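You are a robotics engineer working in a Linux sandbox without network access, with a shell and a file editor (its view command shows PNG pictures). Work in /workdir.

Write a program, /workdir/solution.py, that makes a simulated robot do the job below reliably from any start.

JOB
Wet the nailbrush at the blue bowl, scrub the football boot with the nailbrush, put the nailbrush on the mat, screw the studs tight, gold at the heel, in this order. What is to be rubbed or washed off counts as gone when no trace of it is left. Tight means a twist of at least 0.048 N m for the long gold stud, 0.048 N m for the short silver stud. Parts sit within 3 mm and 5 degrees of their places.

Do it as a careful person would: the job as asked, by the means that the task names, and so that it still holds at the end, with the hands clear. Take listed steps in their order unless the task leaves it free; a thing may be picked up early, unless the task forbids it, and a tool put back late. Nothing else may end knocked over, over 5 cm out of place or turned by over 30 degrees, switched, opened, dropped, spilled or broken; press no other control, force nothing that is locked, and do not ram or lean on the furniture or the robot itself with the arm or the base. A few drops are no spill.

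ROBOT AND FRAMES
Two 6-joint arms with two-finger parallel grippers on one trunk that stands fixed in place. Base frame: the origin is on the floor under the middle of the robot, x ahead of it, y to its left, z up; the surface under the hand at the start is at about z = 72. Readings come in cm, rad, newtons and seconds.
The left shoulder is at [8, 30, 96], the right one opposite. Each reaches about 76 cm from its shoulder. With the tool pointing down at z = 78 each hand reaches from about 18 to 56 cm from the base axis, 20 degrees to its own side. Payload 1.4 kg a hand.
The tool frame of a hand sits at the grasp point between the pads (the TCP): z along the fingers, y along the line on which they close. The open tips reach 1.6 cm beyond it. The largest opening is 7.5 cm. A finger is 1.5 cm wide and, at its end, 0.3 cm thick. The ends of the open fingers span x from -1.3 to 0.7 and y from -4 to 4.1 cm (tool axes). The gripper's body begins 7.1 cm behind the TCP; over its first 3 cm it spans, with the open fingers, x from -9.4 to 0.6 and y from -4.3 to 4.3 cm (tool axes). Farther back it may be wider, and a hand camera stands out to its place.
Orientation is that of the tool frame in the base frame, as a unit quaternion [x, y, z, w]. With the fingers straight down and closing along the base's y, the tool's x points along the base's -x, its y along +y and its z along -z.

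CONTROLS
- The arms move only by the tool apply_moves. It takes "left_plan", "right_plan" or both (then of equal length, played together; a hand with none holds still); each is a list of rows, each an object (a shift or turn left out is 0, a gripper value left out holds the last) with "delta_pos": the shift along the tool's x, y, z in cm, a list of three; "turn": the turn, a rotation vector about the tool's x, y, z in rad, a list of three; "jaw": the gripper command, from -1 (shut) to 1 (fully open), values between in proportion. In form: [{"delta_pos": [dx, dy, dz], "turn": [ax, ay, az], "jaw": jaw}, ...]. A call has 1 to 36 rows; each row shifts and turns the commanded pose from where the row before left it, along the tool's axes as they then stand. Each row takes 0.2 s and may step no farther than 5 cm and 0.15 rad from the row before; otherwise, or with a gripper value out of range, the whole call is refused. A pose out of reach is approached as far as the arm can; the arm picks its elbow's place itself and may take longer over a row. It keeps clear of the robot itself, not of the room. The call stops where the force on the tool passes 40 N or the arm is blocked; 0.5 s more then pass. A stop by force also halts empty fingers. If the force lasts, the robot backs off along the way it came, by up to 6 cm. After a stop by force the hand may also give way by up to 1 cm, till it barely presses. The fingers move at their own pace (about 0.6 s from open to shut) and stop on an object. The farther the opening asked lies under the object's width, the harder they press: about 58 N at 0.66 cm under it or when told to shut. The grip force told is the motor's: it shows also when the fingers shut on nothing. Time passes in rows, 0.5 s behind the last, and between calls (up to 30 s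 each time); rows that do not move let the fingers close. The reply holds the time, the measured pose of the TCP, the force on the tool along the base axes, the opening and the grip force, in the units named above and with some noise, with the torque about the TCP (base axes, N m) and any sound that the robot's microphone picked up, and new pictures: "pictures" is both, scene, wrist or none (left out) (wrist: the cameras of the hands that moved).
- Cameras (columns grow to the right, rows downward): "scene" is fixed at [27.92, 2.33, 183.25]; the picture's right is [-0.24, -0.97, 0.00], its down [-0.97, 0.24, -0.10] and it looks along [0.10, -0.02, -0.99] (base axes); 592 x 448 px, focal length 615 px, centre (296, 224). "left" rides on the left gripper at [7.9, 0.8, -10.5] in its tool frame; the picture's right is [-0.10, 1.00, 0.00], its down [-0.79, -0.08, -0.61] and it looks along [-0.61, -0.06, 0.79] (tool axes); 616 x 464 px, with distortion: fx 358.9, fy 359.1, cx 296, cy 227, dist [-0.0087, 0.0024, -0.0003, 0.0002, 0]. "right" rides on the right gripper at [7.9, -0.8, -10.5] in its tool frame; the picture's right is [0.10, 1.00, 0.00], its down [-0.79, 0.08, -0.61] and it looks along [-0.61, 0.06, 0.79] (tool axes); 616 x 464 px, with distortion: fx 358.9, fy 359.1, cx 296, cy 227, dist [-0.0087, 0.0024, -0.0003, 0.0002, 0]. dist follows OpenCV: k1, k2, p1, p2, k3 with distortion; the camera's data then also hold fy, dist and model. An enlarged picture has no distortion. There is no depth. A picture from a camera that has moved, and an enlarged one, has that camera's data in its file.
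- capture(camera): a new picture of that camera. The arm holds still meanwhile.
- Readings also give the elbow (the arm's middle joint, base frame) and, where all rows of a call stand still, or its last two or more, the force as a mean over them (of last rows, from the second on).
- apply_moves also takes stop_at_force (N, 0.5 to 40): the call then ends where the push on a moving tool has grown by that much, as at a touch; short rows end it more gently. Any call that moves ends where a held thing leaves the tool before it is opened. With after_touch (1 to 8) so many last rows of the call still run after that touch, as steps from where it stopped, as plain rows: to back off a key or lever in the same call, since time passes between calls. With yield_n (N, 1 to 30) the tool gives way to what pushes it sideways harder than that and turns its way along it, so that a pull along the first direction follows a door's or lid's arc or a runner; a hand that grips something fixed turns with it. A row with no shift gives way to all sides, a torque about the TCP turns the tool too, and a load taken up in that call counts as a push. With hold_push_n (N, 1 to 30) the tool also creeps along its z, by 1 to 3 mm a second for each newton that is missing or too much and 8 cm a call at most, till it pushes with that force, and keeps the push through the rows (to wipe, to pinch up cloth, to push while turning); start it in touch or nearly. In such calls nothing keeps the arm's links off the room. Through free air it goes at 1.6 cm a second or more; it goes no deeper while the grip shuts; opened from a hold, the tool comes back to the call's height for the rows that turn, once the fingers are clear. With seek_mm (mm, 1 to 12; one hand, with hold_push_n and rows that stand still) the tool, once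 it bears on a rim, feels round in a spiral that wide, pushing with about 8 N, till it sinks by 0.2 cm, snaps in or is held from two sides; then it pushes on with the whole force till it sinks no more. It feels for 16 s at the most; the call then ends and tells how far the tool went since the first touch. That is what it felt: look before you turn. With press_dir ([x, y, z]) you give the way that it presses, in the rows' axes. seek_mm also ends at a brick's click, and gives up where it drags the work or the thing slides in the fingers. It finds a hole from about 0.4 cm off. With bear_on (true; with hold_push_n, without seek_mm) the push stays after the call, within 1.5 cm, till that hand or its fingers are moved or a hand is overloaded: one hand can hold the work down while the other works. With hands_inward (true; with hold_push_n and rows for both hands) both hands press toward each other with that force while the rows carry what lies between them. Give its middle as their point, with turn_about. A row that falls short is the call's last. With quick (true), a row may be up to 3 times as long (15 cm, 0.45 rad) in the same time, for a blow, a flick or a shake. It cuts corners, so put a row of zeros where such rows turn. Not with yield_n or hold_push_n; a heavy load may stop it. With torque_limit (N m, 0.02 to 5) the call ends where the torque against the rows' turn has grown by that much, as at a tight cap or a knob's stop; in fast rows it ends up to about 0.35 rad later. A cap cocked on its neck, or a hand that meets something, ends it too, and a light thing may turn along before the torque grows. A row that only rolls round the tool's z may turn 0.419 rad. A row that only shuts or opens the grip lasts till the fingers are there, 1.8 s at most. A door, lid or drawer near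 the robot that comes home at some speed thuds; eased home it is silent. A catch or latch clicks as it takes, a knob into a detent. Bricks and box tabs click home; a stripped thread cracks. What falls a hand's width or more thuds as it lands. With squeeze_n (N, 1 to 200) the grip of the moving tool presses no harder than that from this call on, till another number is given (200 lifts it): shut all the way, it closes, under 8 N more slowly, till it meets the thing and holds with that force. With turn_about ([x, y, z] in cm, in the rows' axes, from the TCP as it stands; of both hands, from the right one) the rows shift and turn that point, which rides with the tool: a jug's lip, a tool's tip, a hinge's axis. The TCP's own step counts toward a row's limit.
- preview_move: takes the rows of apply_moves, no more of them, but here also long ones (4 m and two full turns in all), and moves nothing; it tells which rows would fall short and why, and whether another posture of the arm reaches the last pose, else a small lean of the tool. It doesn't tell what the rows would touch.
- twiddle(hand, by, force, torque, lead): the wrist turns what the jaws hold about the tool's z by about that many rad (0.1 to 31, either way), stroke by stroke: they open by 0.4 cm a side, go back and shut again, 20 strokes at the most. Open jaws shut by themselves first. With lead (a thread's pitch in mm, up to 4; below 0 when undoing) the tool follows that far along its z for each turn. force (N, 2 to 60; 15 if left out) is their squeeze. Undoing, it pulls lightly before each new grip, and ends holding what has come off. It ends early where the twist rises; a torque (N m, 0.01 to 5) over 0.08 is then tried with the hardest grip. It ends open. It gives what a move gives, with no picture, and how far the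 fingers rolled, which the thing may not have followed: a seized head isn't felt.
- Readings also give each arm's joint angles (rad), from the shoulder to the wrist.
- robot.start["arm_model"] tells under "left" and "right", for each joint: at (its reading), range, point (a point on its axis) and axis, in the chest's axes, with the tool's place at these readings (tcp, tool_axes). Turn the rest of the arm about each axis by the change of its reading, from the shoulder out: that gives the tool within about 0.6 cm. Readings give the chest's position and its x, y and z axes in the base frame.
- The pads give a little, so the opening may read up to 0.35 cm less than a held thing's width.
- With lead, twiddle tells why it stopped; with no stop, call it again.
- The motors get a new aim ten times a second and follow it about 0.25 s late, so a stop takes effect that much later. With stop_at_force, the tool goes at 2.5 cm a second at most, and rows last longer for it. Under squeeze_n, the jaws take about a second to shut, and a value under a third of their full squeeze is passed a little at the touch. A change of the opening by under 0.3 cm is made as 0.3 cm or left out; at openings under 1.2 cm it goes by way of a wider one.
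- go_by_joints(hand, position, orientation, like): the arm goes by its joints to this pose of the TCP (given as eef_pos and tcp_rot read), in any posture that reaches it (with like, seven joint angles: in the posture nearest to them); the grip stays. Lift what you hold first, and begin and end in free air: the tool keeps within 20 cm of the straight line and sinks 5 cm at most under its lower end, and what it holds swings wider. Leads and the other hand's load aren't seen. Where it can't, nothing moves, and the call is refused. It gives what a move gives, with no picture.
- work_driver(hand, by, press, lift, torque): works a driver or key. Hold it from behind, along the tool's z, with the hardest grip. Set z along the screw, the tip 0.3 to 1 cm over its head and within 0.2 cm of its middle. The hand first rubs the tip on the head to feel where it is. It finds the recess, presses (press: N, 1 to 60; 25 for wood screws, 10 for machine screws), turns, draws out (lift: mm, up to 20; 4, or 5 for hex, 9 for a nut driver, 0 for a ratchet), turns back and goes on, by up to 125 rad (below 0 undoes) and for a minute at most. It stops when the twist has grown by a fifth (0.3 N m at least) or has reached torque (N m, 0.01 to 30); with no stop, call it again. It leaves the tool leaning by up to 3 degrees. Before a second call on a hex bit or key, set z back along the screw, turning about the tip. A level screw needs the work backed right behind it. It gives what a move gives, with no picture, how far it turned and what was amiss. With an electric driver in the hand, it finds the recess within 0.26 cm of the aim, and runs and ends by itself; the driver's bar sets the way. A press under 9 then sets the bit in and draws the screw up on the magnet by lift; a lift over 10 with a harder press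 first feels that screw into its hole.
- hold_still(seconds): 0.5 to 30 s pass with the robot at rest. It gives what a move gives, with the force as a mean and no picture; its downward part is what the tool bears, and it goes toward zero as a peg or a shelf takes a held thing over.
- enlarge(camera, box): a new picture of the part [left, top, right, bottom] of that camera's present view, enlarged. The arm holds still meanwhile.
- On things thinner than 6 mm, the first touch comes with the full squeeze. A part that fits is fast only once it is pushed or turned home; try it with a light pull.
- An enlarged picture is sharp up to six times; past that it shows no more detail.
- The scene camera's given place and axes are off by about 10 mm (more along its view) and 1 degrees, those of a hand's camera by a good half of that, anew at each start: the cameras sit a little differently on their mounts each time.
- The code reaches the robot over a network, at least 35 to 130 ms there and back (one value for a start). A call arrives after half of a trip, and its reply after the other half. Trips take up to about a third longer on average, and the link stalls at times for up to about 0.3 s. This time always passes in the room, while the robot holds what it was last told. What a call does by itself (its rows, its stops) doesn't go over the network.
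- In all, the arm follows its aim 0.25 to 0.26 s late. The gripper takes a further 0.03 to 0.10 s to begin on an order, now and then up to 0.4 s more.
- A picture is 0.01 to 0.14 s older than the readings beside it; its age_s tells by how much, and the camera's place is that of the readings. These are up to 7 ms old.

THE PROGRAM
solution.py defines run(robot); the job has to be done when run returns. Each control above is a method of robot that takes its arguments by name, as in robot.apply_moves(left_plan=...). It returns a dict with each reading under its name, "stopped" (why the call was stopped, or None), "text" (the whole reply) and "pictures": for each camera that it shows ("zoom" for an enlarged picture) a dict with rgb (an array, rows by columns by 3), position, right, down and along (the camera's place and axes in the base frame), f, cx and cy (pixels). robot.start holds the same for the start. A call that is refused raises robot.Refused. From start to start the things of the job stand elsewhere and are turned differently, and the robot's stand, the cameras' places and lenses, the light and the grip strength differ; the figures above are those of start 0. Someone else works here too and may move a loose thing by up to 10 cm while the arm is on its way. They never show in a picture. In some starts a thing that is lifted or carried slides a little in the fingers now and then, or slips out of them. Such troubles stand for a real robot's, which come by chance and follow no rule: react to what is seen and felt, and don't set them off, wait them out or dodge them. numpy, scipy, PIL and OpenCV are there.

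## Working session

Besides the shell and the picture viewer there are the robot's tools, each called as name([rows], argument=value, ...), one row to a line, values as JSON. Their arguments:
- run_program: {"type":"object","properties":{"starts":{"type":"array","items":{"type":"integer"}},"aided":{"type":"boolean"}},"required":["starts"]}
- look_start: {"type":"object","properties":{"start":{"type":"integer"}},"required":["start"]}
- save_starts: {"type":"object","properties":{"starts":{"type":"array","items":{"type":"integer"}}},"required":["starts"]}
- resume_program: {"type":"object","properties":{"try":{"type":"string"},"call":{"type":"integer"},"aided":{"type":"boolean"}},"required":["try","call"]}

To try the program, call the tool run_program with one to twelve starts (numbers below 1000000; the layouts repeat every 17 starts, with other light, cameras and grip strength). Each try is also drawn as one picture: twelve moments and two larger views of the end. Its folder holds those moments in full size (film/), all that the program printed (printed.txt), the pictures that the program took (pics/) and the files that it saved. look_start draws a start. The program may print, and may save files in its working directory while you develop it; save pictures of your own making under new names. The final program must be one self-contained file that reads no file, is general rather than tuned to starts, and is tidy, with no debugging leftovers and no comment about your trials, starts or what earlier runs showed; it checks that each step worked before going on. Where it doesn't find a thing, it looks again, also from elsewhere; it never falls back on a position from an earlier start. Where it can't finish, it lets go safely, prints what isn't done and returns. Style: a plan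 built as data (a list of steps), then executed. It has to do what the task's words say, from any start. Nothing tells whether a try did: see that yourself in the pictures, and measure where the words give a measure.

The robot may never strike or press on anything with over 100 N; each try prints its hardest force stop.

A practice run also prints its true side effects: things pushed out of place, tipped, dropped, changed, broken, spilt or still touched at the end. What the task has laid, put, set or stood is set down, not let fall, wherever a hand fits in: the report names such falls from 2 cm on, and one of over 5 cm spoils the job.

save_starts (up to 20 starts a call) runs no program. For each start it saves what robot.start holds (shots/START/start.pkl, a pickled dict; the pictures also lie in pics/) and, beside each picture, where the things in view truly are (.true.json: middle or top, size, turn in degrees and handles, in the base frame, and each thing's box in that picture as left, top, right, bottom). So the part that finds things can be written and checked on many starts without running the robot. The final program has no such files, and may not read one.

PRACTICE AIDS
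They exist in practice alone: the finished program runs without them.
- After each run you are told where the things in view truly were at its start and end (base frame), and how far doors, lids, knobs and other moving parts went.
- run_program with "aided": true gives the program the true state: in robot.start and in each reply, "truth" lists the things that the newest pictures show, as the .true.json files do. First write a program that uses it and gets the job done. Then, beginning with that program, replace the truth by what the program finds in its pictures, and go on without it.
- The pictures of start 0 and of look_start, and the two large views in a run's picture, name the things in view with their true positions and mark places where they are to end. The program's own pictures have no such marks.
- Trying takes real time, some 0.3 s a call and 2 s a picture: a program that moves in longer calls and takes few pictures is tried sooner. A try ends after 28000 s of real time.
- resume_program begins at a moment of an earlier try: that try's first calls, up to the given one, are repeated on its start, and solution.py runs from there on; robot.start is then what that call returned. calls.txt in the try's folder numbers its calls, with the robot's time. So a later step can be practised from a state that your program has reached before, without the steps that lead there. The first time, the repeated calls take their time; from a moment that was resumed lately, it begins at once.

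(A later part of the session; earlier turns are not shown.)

View /workdir/v/a.png

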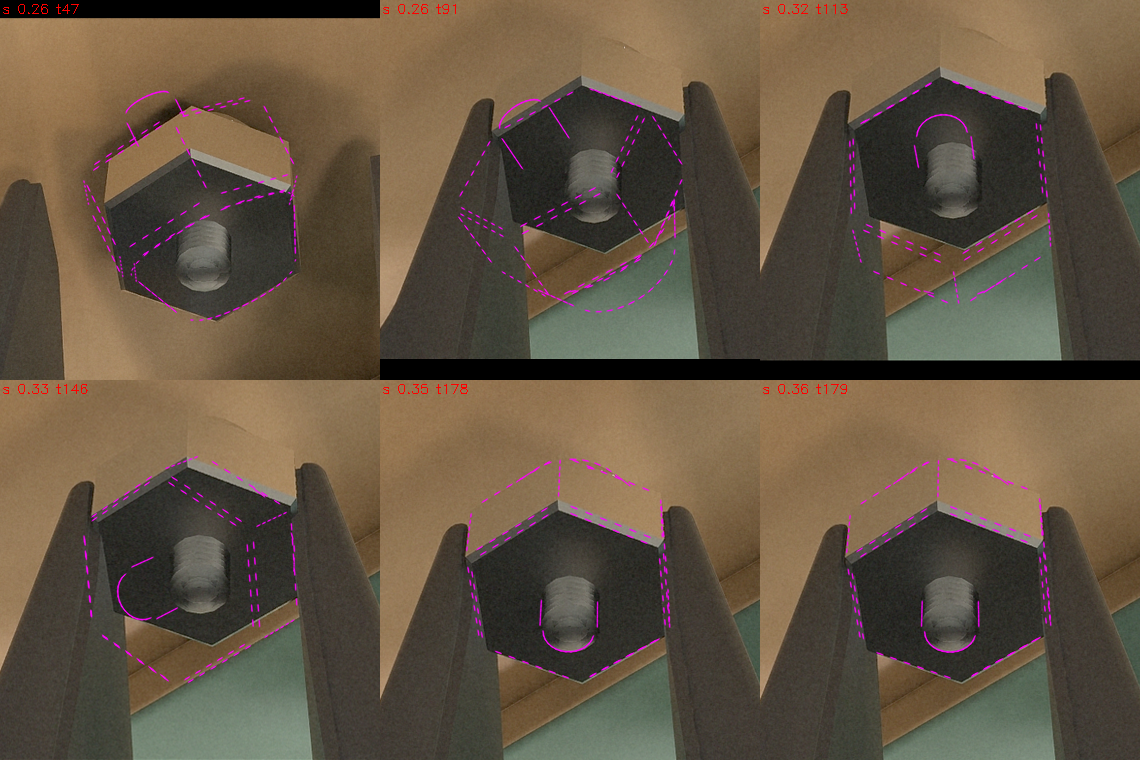

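```bash
cd /workdir; cmp solution.py bak/solution_040.py && echo same; cat src/p8_fit.py
```

```text
same


# ---------------------------------------------------------------- handling a stud

WASHER_TOP = 0.07                         # above the sole
STARTED = 0.45                            # from the washer up to a stud whose thread has just caught
PITCH = 0.08
GRIP = np.array([0.22, 0.0, 1.32])        # where a leaning hand takes the hexagon, tool frame
ROUND_STUD = 3.1                          # opening that clears the hexagon's corners
LEANS = [attitude(0, lean) for lean in np.arange(-35, 51, 5) * DEG]
STROKE = 122 * DEG
UNFIT = 5.0                               # drawback of a grip that cannot start the thread


def hand_heading(R):
    return heading(R[..., 1]) - np.pi / 2


def hand_lean(held):
    """Lean of a hand that holds a stud upright."""
    return np.arctan2(-held.axis[..., 0], -held.axis[..., 2])


def holding_axes(held, yaw, tilt=0.0):
    """Tool axes at a heading that hold a stud with its cone tilted forward by an angle."""
    sideways = unit(np.array([0, 1.0, 0]) - held.axis * held.axis[1])
    return spin(UP, yaw) @ spin((0, 1, 0), tilt) @ np.array([np.cross(sideways, held.axis), sideways, held.axis])


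def upright(held, tip, yaw):
    """Tool pose at a heading that holds a stud upright with its pin's end at a point."""
    R = holding_axes(held, yaw)
    return tip - R @ held.tip, R


def leaning(point, yaw, lean, grip=GRIP):
    R = attitude(yaw, lean)
    return point - R @ grip, R


def square_grips(stud, points):
    """Tool poses that take a stud's hexagon between nearly level jaws, each with its drawback."""
    for k, across in enumerate(level(np.arange(12) * 30 * DEG) @ stud.R.T):
        if abs(across[2]) < 0.35:
            forward = unit(np.cross(across, UP))
            axes = np.array([forward, across, np.cross(forward, across)]).T
            for R, (point, drawback) in itertools.product(axes @ LEANS, points):
                yield (stud.middle - R @ point, R), drawback + 0.5 * (k % 2 == 0)


def skew_grips(stud, points):
    """Tool poses that take a stud between level jaws at any heading, only to move it."""
    for axes in spin(UP, np.arange(0, 360, 15) * DEG):
        width = (stud.hull() - stud.middle) @ axes[:, 1]
        middle = stud.middle + (width.min() + width.max()) / 2 * axes[:, 1]
        for R, (point, drawback) in itertools.product(axes @ LEANS, points):
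            yield (middle - R @ point, R), drawback + 4 * abs(stud.axis @ axes[:, 1])


# Ways to take a stud, the best first: the grips, their opening, the least gap, and grip points with their drawbacks.
TAKES = [(square_grips, ROUND_STUD, 0.1, [(GRIP, 0.0), ((-0.15, 0, 1.35), 0.1), ((0.33, 0, 1.45), 0.3)]),
         (square_grips, 2.55, -0.1, [(GRIP, 0.6), ((-0.15, 0, 1.35), 0.7), ((-0.5, 0, 1.35), 0.9),
                                     ((0.3, 0, 1.48), 1.0), ((-0.3, 0, 1.48), 1.1)]),
         (skew_grips, 3.6, 0.0, [((0, 0, 1.2), 6.0), ((0, 0, 1.42), 6.3)])]


def find_seat(sketch, near, span=0.3):
    """The washer of a socket in a picture, up to `span` cm from a place."""
    return search(Rings(near, WASHER), [sketch], np.arange(-span, span + 0.01, 0.1), loose=(0.6, 0.003), reach=0.07)


def arc(pose_at, start, end, step=0.135):
    return [pose_at(yaw) for yaw in np.linspace(start, end, 2 + int(abs(end - start) / step))[1:]]


class Fitter(Washer):
    """Finds the studs, starts them in their sockets and screws them tight, all with the left hand."""

    def __init__(self, robot):
        super().__init__(robot)
        self.tight, self.tried = set(), []

    # -- plans

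    def swing(self, point, pose_at, skip=()):
        """The range of headings round a point, a stroke wide at the most, through which the hand turns freely."""
        arm, straight = self.left, heading(point - self.left.base)
        yaws = straight + np.arange(-99, 100, 3) * DEG
        sunk = max(0, self.scene.boot.p[2] + WASHER_TOP - point[2])
        free = self.scene.room(arm, [raised(pose_at(yaw), sunk) for yaw in yaws], ROUND_STUD, skip) > 0.02
        labels, count = ndimage.label(free)
        if not count:
            return straight, straight
        low, high = yaws[labels == np.bincount(labels)[1:].argmax() + 1][[0, -1]]
        half = min(STROKE, high - low) / 2
        middle = np.clip(straight, low + half, high - half)
        return middle - half, middle + half

    def heading_near(self, yaw):
        """The hand's present heading, counted within half a turn of a given one."""
        return yaw + wrap(hand_heading(self.left.pose()[1]) - yaw)

    def above(self, pose, height):
        """A pose higher up, and drawn back as far as the arm's reach asks."""
        arm = self.left
        poses = [(pose[0] + height * (UP - back * level(hand_heading(pose[1]))), pose[1]) for back in (0, 0.3, 0.6, 1.0)]
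        return poses[np.minimum(arm.chain.margin(arm.joints(*stack(poses))), 0.04).argmax()]

    def start_drawback(self, socket, held):
        """How badly a grip on a stud serves for starting it in a socket."""
        lean, (x, _, z) = hand_lean(held), held.middle
        if not (24 * DEG < lean < 54 * DEG and abs(held.axis[1]) < 0.3 and -0.65 < x < 0.6 and z < 1.72):
            return UNFIT + abs(wrap(lean - 42 * DEG))
        key = socket, len(self.scene.studs), round(lean / DEG / 2), tuple(np.round([x, z, held.axis[1]], 1))
            seat = self.scene.boot.sockets[socket]
            self.known[key] = np.ptp(self.swing(seat, lambda yaw: upright(held, seat, yaw)))
        return 3 * (STROKE - self.known[key]) + 3 * abs(lean - 43 * DEG) if self.known[key] > 64 * DEG else UNFIT + 0.3

    def best_take(self, stud, socket):
        """The least drawback at which a stud can be taken, and the pose and opening for it."""
        arm, best = self.left, (np.inf, None, None)
        for grips, opening, gap, points in TAKES:
            poses, drawbacks = zip(*grips(stud, points))
            places, axes = stack(poses)
            room, free = np.full(len(poses), np.inf), np.arange(len(poses))
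            for up, width in ((0, opening), (1.2, opening), (2.6, opening), (0, FLATS)):
                if len(free):
                    here = self.scene.room(arm, [raised(poses[i], up) for i in free], width, (stud,))
                    room[free] = np.minimum(room[free], here)
                    free = free[room[free] > gap]
            eyes = places + axes @ arm.mount[0]
            blind = np.mean([np.any([hidden(eyes, stud.middle + up * UP, solid) for solid in self.scene.solids(stud)], 0)
                             for up in (-0.3, 0.1, 0.5)], 0)
            for i in free:
                repeats = sum(np.linalg.norm(p - places[i]) < 1.5 and np.trace(R.T @ axes[i]) > 2.85 for p, R in self.tried)
                drawback = drawbacks[i] + 2 * blind[i] + 0.25 / (room[i] + 0.15) + 0.6 * repeats
                drawback += 0.3 * wrap(hand_heading(axes[i]) - heading(stud.p - arm.base)) ** 2
                drawback += self.start_drawback(socket, stud.seen_from(poses[i]))
                best = min(best, (drawback, poses[i], opening), key=lambda b: b[0])
            if best[0] < 10:
                break
        return best

    def best_lay(self, socket):
        """Where and how to put the held stud down so that it can be taken better."""
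        arm, scene, options = self.left, self.scene, []
        held, cone, now = arm.held, 109 if arm.held.kind == "gold" else 120, arm.pose()[1]
        ways = [(holding_axes(held, 0, tilt * DEG), abs(tilt) / 40) for tilt in (0, 40, -40, 90, -90, cone, -cone)]
        ways += [(spin(UP, -hand_heading(now)) @ now, 0.5)] if abs(held.axis[1]) > 0.2 else []
        for (R, drawback), turn in itertools.product(ways, np.arange(-90, 91, 30) * DEG):
            for place in scene.boot.world(list(itertools.product((-21.5, -16, -8.5), range(-18, 19, 6), [BOARD]))):
                stud = held.carried((np.zeros(3), spin(UP, heading(place - arm.base) + turn) @ R))
                stud.p = stud.p + (place - stud.middle) * [1, 1, 0] + (scene.ground(place) - stud.hull()[:, 2].min()) * UP
                if all(np.linalg.norm(other.p - stud.p) > 4.5 for other in scene.studs):
                    options.append((stud, drawback + 0.3 * (scene.ground(place) == scene.table)))
        studs, drawbacks = zip(*options)
        room = np.min([scene.room(arm, [raised(held.holder(stud), up) for stud in studs], ROUND_STUD) for up in (0, 2.6)], 0)
        drawbacks = np.where(room > 0.05, drawbacks + 0.1 / (abs(room) + 0.05), np.inf)
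        tried = [i for i in np.argsort(drawbacks + 0.01 * np.sin(np.arange(len(studs))))[:30] if room[i] > 0.05]
        if not tried:
            raise Trouble("there is no place to put the stud down")
        return studs[min(tried, key=lambda i: 0.3 * drawbacks[i] + self.best_take(studs[i], socket)[0])]

    # -- handling

    def feel_stud(self, span=0.8):
        """Make sure that the stud is still in the hand and see how it sits there; the picture."""
        arm = self.left
        if arm.opening < 0.25:
            arm.held, self.scene.searched = None, False
            raise Trouble("the stud left the hand")
        seen, sketch = self.watch(arm.load(), span)
        if seen.score < 0.4:
            held = arm.held
            turns = from_vector(np.array(list(itertools.product((-20, 0, 20), (-40, -20, 0, 20, 40), (-20, 0, 20)))) * DEG)
            guesses = [held.placed(held.middle - R @ held.R @ held.CENTRE, R @ held.R).carried(arm.pose()) for R in turns]
            seen = max(seen, best_match(sketch, guesses, 1.0, 10), key=lambda stud: stud.score)
        if seen.score > SEEN:
            arm.held = seen.seen_from(arm.pose())
        return sketch

    def take_stud(self, stud, grip, opening):
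        arm, scene = self.left, self.scene
        self.tried.append(grip)
        arm.set_opening(opening)
        scene.travel(arm, raised(grip, 2.6))
        arm.resync()
        arm.relax()
        wanted, seen = stud.seen_from(grip), named_like(self.examine(stud.middle, stud, 1.2), stud)
        if seen.score < SEEN:
            scene.searched = False
            raise Trouble("the stud is not where it was")
        same = stud.alike(seen, 1.0, 10 * DEG)
        stud.p, stud.R, stud.sureness = seen.p, seen.R, 0.0
        if not same or scene.room(arm, [raised(wanted.holder(stud), 0.6)], opening, (stud,))[0] < -0.6:
            return self.rest(stud)
        arm.line(raised(wanted.holder(stud), 1.9), step=0.7)
        arm.settle(raised(wanted.holder(stud), 1.9), wanted.middle, (0.3, 0.12, 0.4), arm.pose()[1], tries=2)
        arm.line(raised(wanted.holder(stud), 0.2), step=0.7)
        for attempt in range(6):
            arm.settle(wanted.holder(stud), wanted.middle, (0.12, 0.025, 0.12), arm.pose()[1], tries=3)
            arm.relax()
            seen = self.watch(stud)[0]
            if seen.score < SEEN or np.linalg.norm(to_vector(seen.R @ stud.R.T)) > 14 * DEG:
                if attempt:
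                    arm.rise(2.6)
                    return self.rest(stud)
                continue
            stud.p, stud.R, stud.sureness = seen.p, seen.R, seen.sureness
            miss = stud.seen_from(arm.pose()).middle - wanted.middle
            if abs(miss[1]) < 0.035 + 0.01 * attempt and np.linalg.norm(miss) < 0.16:
                break
        held = stud.seen_from(arm.pose())
        arm.set_opening(0, rest=9, squeeze_n=6)
        if 1.3 < arm.opening < opening - 0.3:
            scene.studs.remove(stud)
            arm.held = held
            arm.set_opening(0, rest=3, squeeze_n=40)
        else:
            arm.set_opening(opening, rest=4)
        self.debug('taken')
        arm.rise(3, step=0.8)

    def lay_stud(self, place):
        arm = self.left
        self.scene.travel(arm, raised(arm.held.holder(place), 2.6))
        self.feel_stud()
        pose = named_like(arm.held.carried(arm.pose()), place).seen_from(arm.pose()).holder(place)
        arm.line(raised(pose, 0.5), step=0.7)
        arm.line(raised(pose, -0.25), step=0.15, rest=2)
        arm.relax()
        self.scene.studs.append(self.rest(arm.load()))
        arm.held = None
        arm.set_opening(max(ROUND_STUD, arm.opening + 1.2), rest=6)
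        arm.rise(2.6, step=0.7)

    def fetch(self, socket):
        """Get a stud of the right kind into the hand in a grip that can start it, by way of other grips if need be."""
        arm, scene = self.left, self.scene
        for _ in range(12):
            if arm.held:
                self.feel_stud()
                if arm.held.kind == KINDS[socket] and self.start_drawback(socket, arm.held) < UNFIT:
                    return
                self.lay_stud(self.best_lay(socket))
            if not scene.searched:
                self.survey()
            if socket in self.screwed:
                return
            takes = [(*self.best_take(stud, socket), stud) for stud in scene.studs
                     if stud.kind == KINDS[socket] and stud not in self.screwed.values()]
            takes.sort(key=lambda take: take[0] - 20 * (take[3].p[2] > scene.boot.p[2]))     # those on the sole first
            _, grip, opening, stud = takes[0] if takes else [None] * 4
            if grip is None:
                scene.searched = False
                raise Trouble(f"no {KINDS[socket]} stud can be taken")
            self.take_stud(stud, grip, opening)
        raise Trouble("the stud cannot be brought upright")

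    # -- screwing

    def occupied(self, socket, seat):
        """Whether a stud that was lost stands in a socket already; if so, count it as started."""
        if socket not in self.seats:
            return False
        sketch = self.close_up(seat + UP, 5)
        sketch.view.solids.append(self.left.load().solid())
        guesses = [Stud(KINDS[socket], seat + STARTED * UP, spin(UP, yaw * DEG)) for yaw in (0, 15, 30, 45)]
        stud = best_match(sketch, guesses, 0.4, 3)
        self.debug('occupied %.2f %s' % (stud.score, stands_at(stud, seat)))
        if stud.score > SURE and stands_at(stud, seat):
            self.screwed[socket] = stud
            self.scene.studs = [known for known in self.scene.studs if np.linalg.norm(known.p - stud.p) > 1.5] + [stud]
        return socket in self.screwed

    def start_thread(self, socket):
        """Set the held stud on a socket and turn it till its thread has caught."""
        arm, scene = self.left, self.scene
        seat = self.seats.get(socket, scene.boot.sockets[socket] + WASHER_TOP * UP)
        high = self.swing(seat, lambda yaw: upright(arm.held, seat, yaw))[1]
        scene.travel(arm, self.above(upright(arm.held, seat, high), 4))
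        arm.resync()
        arm.relax()
        held = arm.held
        self.feel_stud()
        if held.alike(arm.held, 0.3, 8 * DEG):       # within what a picture against a busy ground can tell
            arm.held = held
        if self.occupied(socket, seat):
            return
        washer = find_seat(self.close_up(seat, 3.5), seat)
        washer = washer if washer.score > 0.28 else find_seat(self.close_up(seat, 6), seat, 1.2)
        if washer.score < 0.22:
            self.seats.pop(socket, None)
            raise Trouble("the socket was not made out")
        self.seats[socket] = washer.p
        for offset in (0, 0, 0.14, -0.14, 0.28, -0.28):
            if self.start_drawback(socket, arm.held) >= UNFIT:
                raise Trouble("the stud has slid in the fingers")
            if self.first_turn(socket, *self.aim_stud(socket, offset)):
                return
        arm.rise(3)
        raise Trouble("the thread did not catch")

    def aim_stud(self, socket, offset):
        """Bring the held stud's pin right over its socket, or `offset` cm beyond; that place and the hand's heading."""
        arm, seat = self.left, self.seats[socket]
        high = self.swing(seat, lambda yaw: upright(arm.held, seat, yaw))[1]
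        arm.follow(arc(lambda yaw: upright(arm.held, seat + 0.9 * UP, yaw), self.heading_near(high), high), rest=0)
        arm.line(upright(arm.held, seat + 0.35 * UP, high), step=0.7)
        for attempt in range(5):
            arm.relax()
            sketch = self.feel_stud(0.4)
            sketch.view.solids.append(arm.load().solid())
            washer, side = find_seat(sketch, seat), unit(np.cross(seat - sketch.view.p, UP))
            washer = washer if washer.score > 0.2 else find_seat(sketch, seat, 1.0)
            aside, higher = (washer.p - seat) @ side, (washer.p - seat)[2]
            if washer.score > 0.25 and abs(aside) < 0.3:
                self.seats[socket] = seat = seat + 0.8 * (aside * side + (abs(higher) > 0.3) * higher * UP)
            aim = seat + offset * np.cross(UP, side)
            miss = arm.load().tip - aim
            if np.linalg.norm(miss[:2]) < 0.06 + 0.01 * attempt and miss[2] < 0.7:
                break
            if miss[2] < 0.12:                       # the pin must not be dragged over the washer
                arm.rise(0.3)
            arm.settle(upright(arm.held, aim + 0.28 * UP, high), arm.held.tip, (0.04, 0.04, 0.15), tries=4)
        return aim, high

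    def first_turn(self, socket, aim, high):
        """Press the stud down, turn it and pull lightly. Unless it then comes up, let go of it and say so."""
        arm, caught = self.left, True
        low = self.swing(aim, lambda yaw: upright(arm.held, aim - 0.2 * UP, yaw))[0]
        poses = [upright(arm.held, aim - depth * UP, high) for depth in (-0.05, 0.1, 0.25, 0.4, 0.4)]
        aims = arm.aims(arm.joints(*stack(poses + arc(lambda yaw: upright(arm.held, aim - 0.35 * UP, yaw), high, low, 0.1))))
        try:
            arm.send(aims + aims[-1:])
            self.debug('first turn %.0f %.0f' % (high / DEG, low / DEG))
            pressed = min(arm.load().tip[2], aim[2] + 0.1)
            for _ in range(2):
                arm.rise(0.7, step=0.2)
                self.debug('pulled')
            self.feel_stud()
            caught = arm.load().tip[2] < pressed + 0.55
            if caught:
                self.seats[socket][2] = arm.load().p[2] - STARTED
        finally:
            if caught and arm.held:
                self.screwed[socket], arm.held = arm.load(), None
                self.scene.studs.append(self.screwed[socket])
                arm.relax()
                arm.set_opening(ROUND_STUD, rest=3)
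                arm.rise(2.6, step=0.7)
        return caught

    def run_down(self, socket):
        """Turn a started stud stroke by stroke till it stands so fast that it forces the jaws apart."""
        spanner, seated, spun = Spanner(self, socket), None, False
        arm, stud = self.left, spanner.stud
        for turns in (6.5, 2, 2, 6.5, 2, 2):
            if not spanner.approach():
                del self.screwed[socket]
                self.scene.searched = False
                raise Trouble("the stud does not stand in its socket")
            seated = seated or max(spanner.seat[2] + 0.25, stud.p[2] - 0.25)
            if spun and stud.p[2] > seated + 0.1:
                del self.screwed[socket]
                raise Trouble("the stud turns without going down")
            spanner.lower()
            if stud.p[2] < seated and spanner.stands_fast():
                self.tight.add(socket)
                return arm.rise(3, step=0.7)
            spun = spanner.runs_freely(turns) and turns > 6
            arm.back_off()
        raise Trouble("the stud does not get tight")

    def screw_in(self, socket):
        if socket not in self.screwed:
            self.fetch(socket)
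        if socket not in self.screwed:
            self.start_thread(socket)
        if self.left.held:
            self.lay_stud(self.best_lay(socket))
        if socket not in self.tight:
            self.run_down(socket)


class Spanner:
    """The left hand on a started stud: it shuts on two flats, turns from a high heading to a low one and swings back."""

    def __init__(self, fitter, socket):
        self.fitter, self.arm, self.stud, self.seat = fitter, fitter.left, fitter.screwed[socket], fitter.seats[socket]
        point = self.seat + 0.6 * UP
        swings = [(lean, *fitter.swing(self.seat, lambda yaw: leaning(point, yaw, lean), (self.stud,)))
                  for lean in np.array([50, 45, 40, 35, 53]) * DEG]
        self.lean, low, high = max(swings, key=lambda swing: round(swing[2] - swing[1], 1))
        if high - low < 62 * DEG:
            raise Trouble("the hand has no room to turn the stud")
        ends = self.arm.joints(*stack([leaning(point, yaw, self.lean) for yaw in (low, high)]))
        if high - low < 120 * DEG or self.arm.chain.margin(ends).min() < 0.06:
            low, high = (low + high) / 2 - 30 * DEG, min(high, (low + high) / 2 + 45 * DEG)
        self.low, self.high = low, high

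    @property
    def start(self):
        """The highest heading at which the jaws lie along two flats."""
        return self.high + 2 * DEG - (self.high + 2 * DEG - heading(self.stud.R[:, 0])) % (60 * DEG)

    def at(self, yaw, up=0.0):
        return leaning(np.r_[self.stud.p[:2], max(self.stud.middle[2], self.seat[2] + 0.6) + up], yaw, self.lean)

    def see(self, span=0.5):
        """Whether the stud shows upright in its place; if so, note how far it has come and how it is turned."""
        stud = self.stud
        stud.R = spin(UP, heading(stud.R[:, 0]))
        seen = self.fitter.watch(stud, span, (0, -20, 20))[0]
        if seen.score < SEEN or seen.tilt > 8 * DEG or np.linalg.norm(seen.p - stud.p) > span + 0.4:
            return False
        stud.p, stud.R = seen.p, spin(UP, heading(seen.R[:, 0]))
        return True

    def approach(self):
        """Go above the stud; whether it is seen from there, or else from another side."""
        self.fitter.scene.travel(self.arm, self.fitter.above(self.at(self.start), 2.6))
        self.arm.resync()
        if self.see(0.9):
            return True
        self.arm.line(self.fitter.above(self.at(self.low + 10 * DEG), 2.6))
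        return self.see(0.9)

    def lower(self):
        self.arm.line(self.fitter.above(self.at(self.start), 2.6))
        self.arm.line(self.at(self.start, 0.2), step=0.7)

    def swing_back(self, up, rest):
        self.arm.follow(arc(lambda yaw: self.at(yaw, up), self.fitter.heading_near(self.low), self.start), rest)

    def let_go(self):
        self.stud.R = spin(UP, hand_heading(self.arm.pose()[1]))
        self.arm.jaw = 2 * ROUND_STUD / FULL_OPENING - 1
        self.arm.relax(2)

    def take(self, look):
        """Swing back and shut the jaws; their opening."""
        arm = self.arm
        self.swing_back(0.2, 2)
        if look:
            self.see()
        self.swing_back(0.1, 0)
        arm.follow([self.at(self.start)] * 7, rest=0, jaws=[arm.jaw] + [-1.0] * 6, squeeze_n=25)
        self.debug('shut %s' % (arm.pose()[0] - self.at(self.start)[0]))
        if np.linalg.norm(arm.pose()[0] - self.at(self.start)[0]) > 0.8:
            self.let_go()
            arm.astray = True
            raise Stopped("the hand has drifted off the stud")
        return arm.opening

    def turn(self, end, step, **options):
        """Turn to a heading and let go; the opening that the jaws had there."""
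        try:
            self.arm.follow(arc(self.at, self.start, end, step), **options)
            self.debug('turned')
            return self.arm.opening
        finally:
            self.let_go()

    def runs_freely(self, turns):
        """Whether the stud makes that many turns without a rise of the twist."""
        askew = False
        try:
            for stroke in range(round(turns * 6 / (np.degrees(self.high - self.low) // 60))):
                askew = abs(self.take(stroke % 4 == 0 or askew) - FLATS + 0.08) > 0.08
                self.stud.p = self.stud.p - PITCH * (self.start - self.low) / (2 * np.pi) * UP
                self.turn(self.low, 0.135, torque_limit=0.15)
        except Stopped:
            return False
        return True

    def stands_fast(self):
        """Whether the stud's corners force the turning jaws apart, which takes several times the twist asked for."""
        shut = self.take(True)
        return self.turn(self.start - 27 * DEG, 0.05, rest=2) > max(shut, FLATS - 0.06) + 0.1 and shut > FLATS - 0.2
```

```bash
cd /workdir; cat runs/040_start182/printed.txt | head -80; cat /tmp/b182.py; python3 /tmp/soles.py 040
```

```text
screw a silver stud tight in the near middle socket: there is no place to put the stud down
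screw a silver stud tight in the near middle socket: there is no place to put the stud down
screw a silver stud tight in the near middle socket: there is no place to put the stud down
screw a silver stud tight in the near middle socket: there is no place to put the stud down
screw a silver stud tight in the near middle socket: there is no place to put the stud down
screw a silver stud tight in the near middle socket: there is no place to put the stud down
screw a gold stud tight in the far heel socket: there is no place to put the stud down
screw a gold stud tight in the far heel socket: there is no place to put the stud down
screw a gold stud tight in the far heel socket: there is no place to put the stud down
screw a gold stud tight in the far heel socket: there is no place to put the stud down
screw a gold stud tight in the far heel socket: there is no place to put the stud down
screw a gold stud tight in the far heel socket: there is no place to put the stud down
screw a gold stud tight in the near heel socket: there is no place to put the stud down
screw a gold stud tight in the near heel socket: there is no place to put the stud down
screw a gold stud tight in the near heel socket: there is no place to put the stud down
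screw a gold stud tight in the near heel socket: there is no place to put the stud down
screw a gold stud tight in the near heel socket: there is no place to put the stud down
screw a gold stud tight in the near heel socket: there is no place to put the stud down
screw a silver stud tight in the far toe socket: there is no place to put the stud down
screw a silver stud tight in the far toe socket: there is no place to put the stud down
screw a silver stud tight in the far toe socket: there is no place to put the stud down
screw a silver stud tight in the far toe socket: there is no place to put the stud down
screw a silver stud tight in the far toe socket: there is no place to put the stud down
screw a silver stud tight in the far toe socket: there is no place to put the stud down
screw a silver stud tight in the near toe socket: there is no place to put the stud down
screw a silver stud tight in the near toe socket: there is no place to put the stud down
screw a silver stud tight in the near toe socket: there is no place to put the stud down
screw a silver stud tight in the near toe socket: there is no place to put the stud down
screw a silver stud tight in the near toe socket: there is no place to put the stud down
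screw a silver stud tight in the near toe socket: there is no place to put the stud down
screw a silver stud tight in the far middle socket: there is no place to put the stud down
screw a silver stud tight in the far middle socket: there is no place to put the stud down
screw a silver stud tight in the far middle socket: there is no place to put the stud down
screw a silver stud tight in the far middle socket: there is no place to put the stud down
screw a silver stud tight in the far middle socket: there is no place to put the stud down
screw a silver stud tight in the far middle socket: there is no place to put the stud down
screw a silver stud tight in the near middle socket: there is no place to put the stud down
screw a silver stud tight in the near middle socket: there is no place to put the stud down
screw a silver stud tight in the near middle socket: there is no place to put the stud down
screw a silver stud tight in the near middle socket: there is no place to put the stud down
screw a silver stud tight in the near middle socket: there is no place to put the stud down
screw a silver stud tight in the near middle socket: there is no place to put the stud down
screw a gold stud tight in the far heel socket: there is no place to put the stud down
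screw a gold stud tight in the far heel socket: there is no place to put the stud down
screw a gold stud tight in the far heel socket: there is no place to put the stud down
screw a gold stud tight in the far heel socket: there is no place to put the stud down
screw a gold stud tight in the far heel socket: there is no place to put the stud down
screw a gold stud tight in the far heel socket: there is no place to put the stud down
screw a gold stud tight in the near heel socket: there is no place to put the stud down
screw a gold stud tight in the near heel socket: there is no place to put the stud down
screw a gold stud tight in the near heel socket: there is no place to put the stud down
screw a gold stud tight in the near heel socket: there is no place to put the stud down
screw a gold stud tight in the near heel socket: there is no place to put the stud down
screw a gold stud tight in the near heel socket: there is no place to put the stud down
put the stud down: there is no place to put the stud down
put the stud down: there is no place to put the stud down
Not done: screw a silver stud tight in the near middle socket; screw a gold stud tight in the far heel socket; screw a gold stud tight in the near heel socket
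exec(open('/workdir/src/off.py').read())
import builtins; print=builtins.print
np.set_printoptions(precision=2,suppress=True,linewidth=160)
J,get=station(12,Worker); L=J.left; sc=J.scene
def sketch(k,op,mid):
    f='/workdir/runs/040_start182/pics/%d_zoom.png'%k
    v=View(pic(f)); R=v.R@L.mount[1].T; p=v.p-R@L.mount[0]
    v=View(pic(f),solids=hand_solids((p,R),op)); return Sketch(v,p+R@mid),(p,R)
def say(t,s,pose):
    h=s.seen_from(pose); print(t,'score %.2f'%s.score,'mid',h.middle,'axis',h.axis,'tilt %.0f'%(s.tilt/DEG),'hand_lean %.0f'%(hand_lean(h)/DEG)); return h
mid=np.array([0.1,0,1.35]); sk,pose=sketch(774,3.1,mid); place=pose[0]+pose[1]@mid
s=best_match(sk,[g.placed(g.p-g.middle+place,g.R) for g in resting_poses('silver')],1.0,12); held=say('774',s,pose); ims=[draw(sk.view,s)]
held0=held
for k in (779,780,781,782,783):
    sk,pose=sketch(k,1.6,held.middle)
    J.close_up=lambda *a,sk=sk,**kw:sk
    L.pose=lambda pose=pose:pose; L.opening=1.6; L.held=held
    J.feel_stud(); held=L.held; say(k,L.load(),pose); ims.append(draw(sk.view,L.load()))
show(ims,3)
sc.searched=True
sc.studs=[Stud('silver',sc.boot.sockets[i]+0.07*UP,np.eye(3)) for i in (4,5,2)]+[Stud('gold',np.array(t['centre'])-0.4*UP,np.eye(3)) for t in get('gold')]
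for h in (held0,held):
    L.held=h
    try: s=J.best_lay(3); print('lay',sc.boot.local(s.middle),s.tilt/DEG)
    except Trouble as e: print(e)
```

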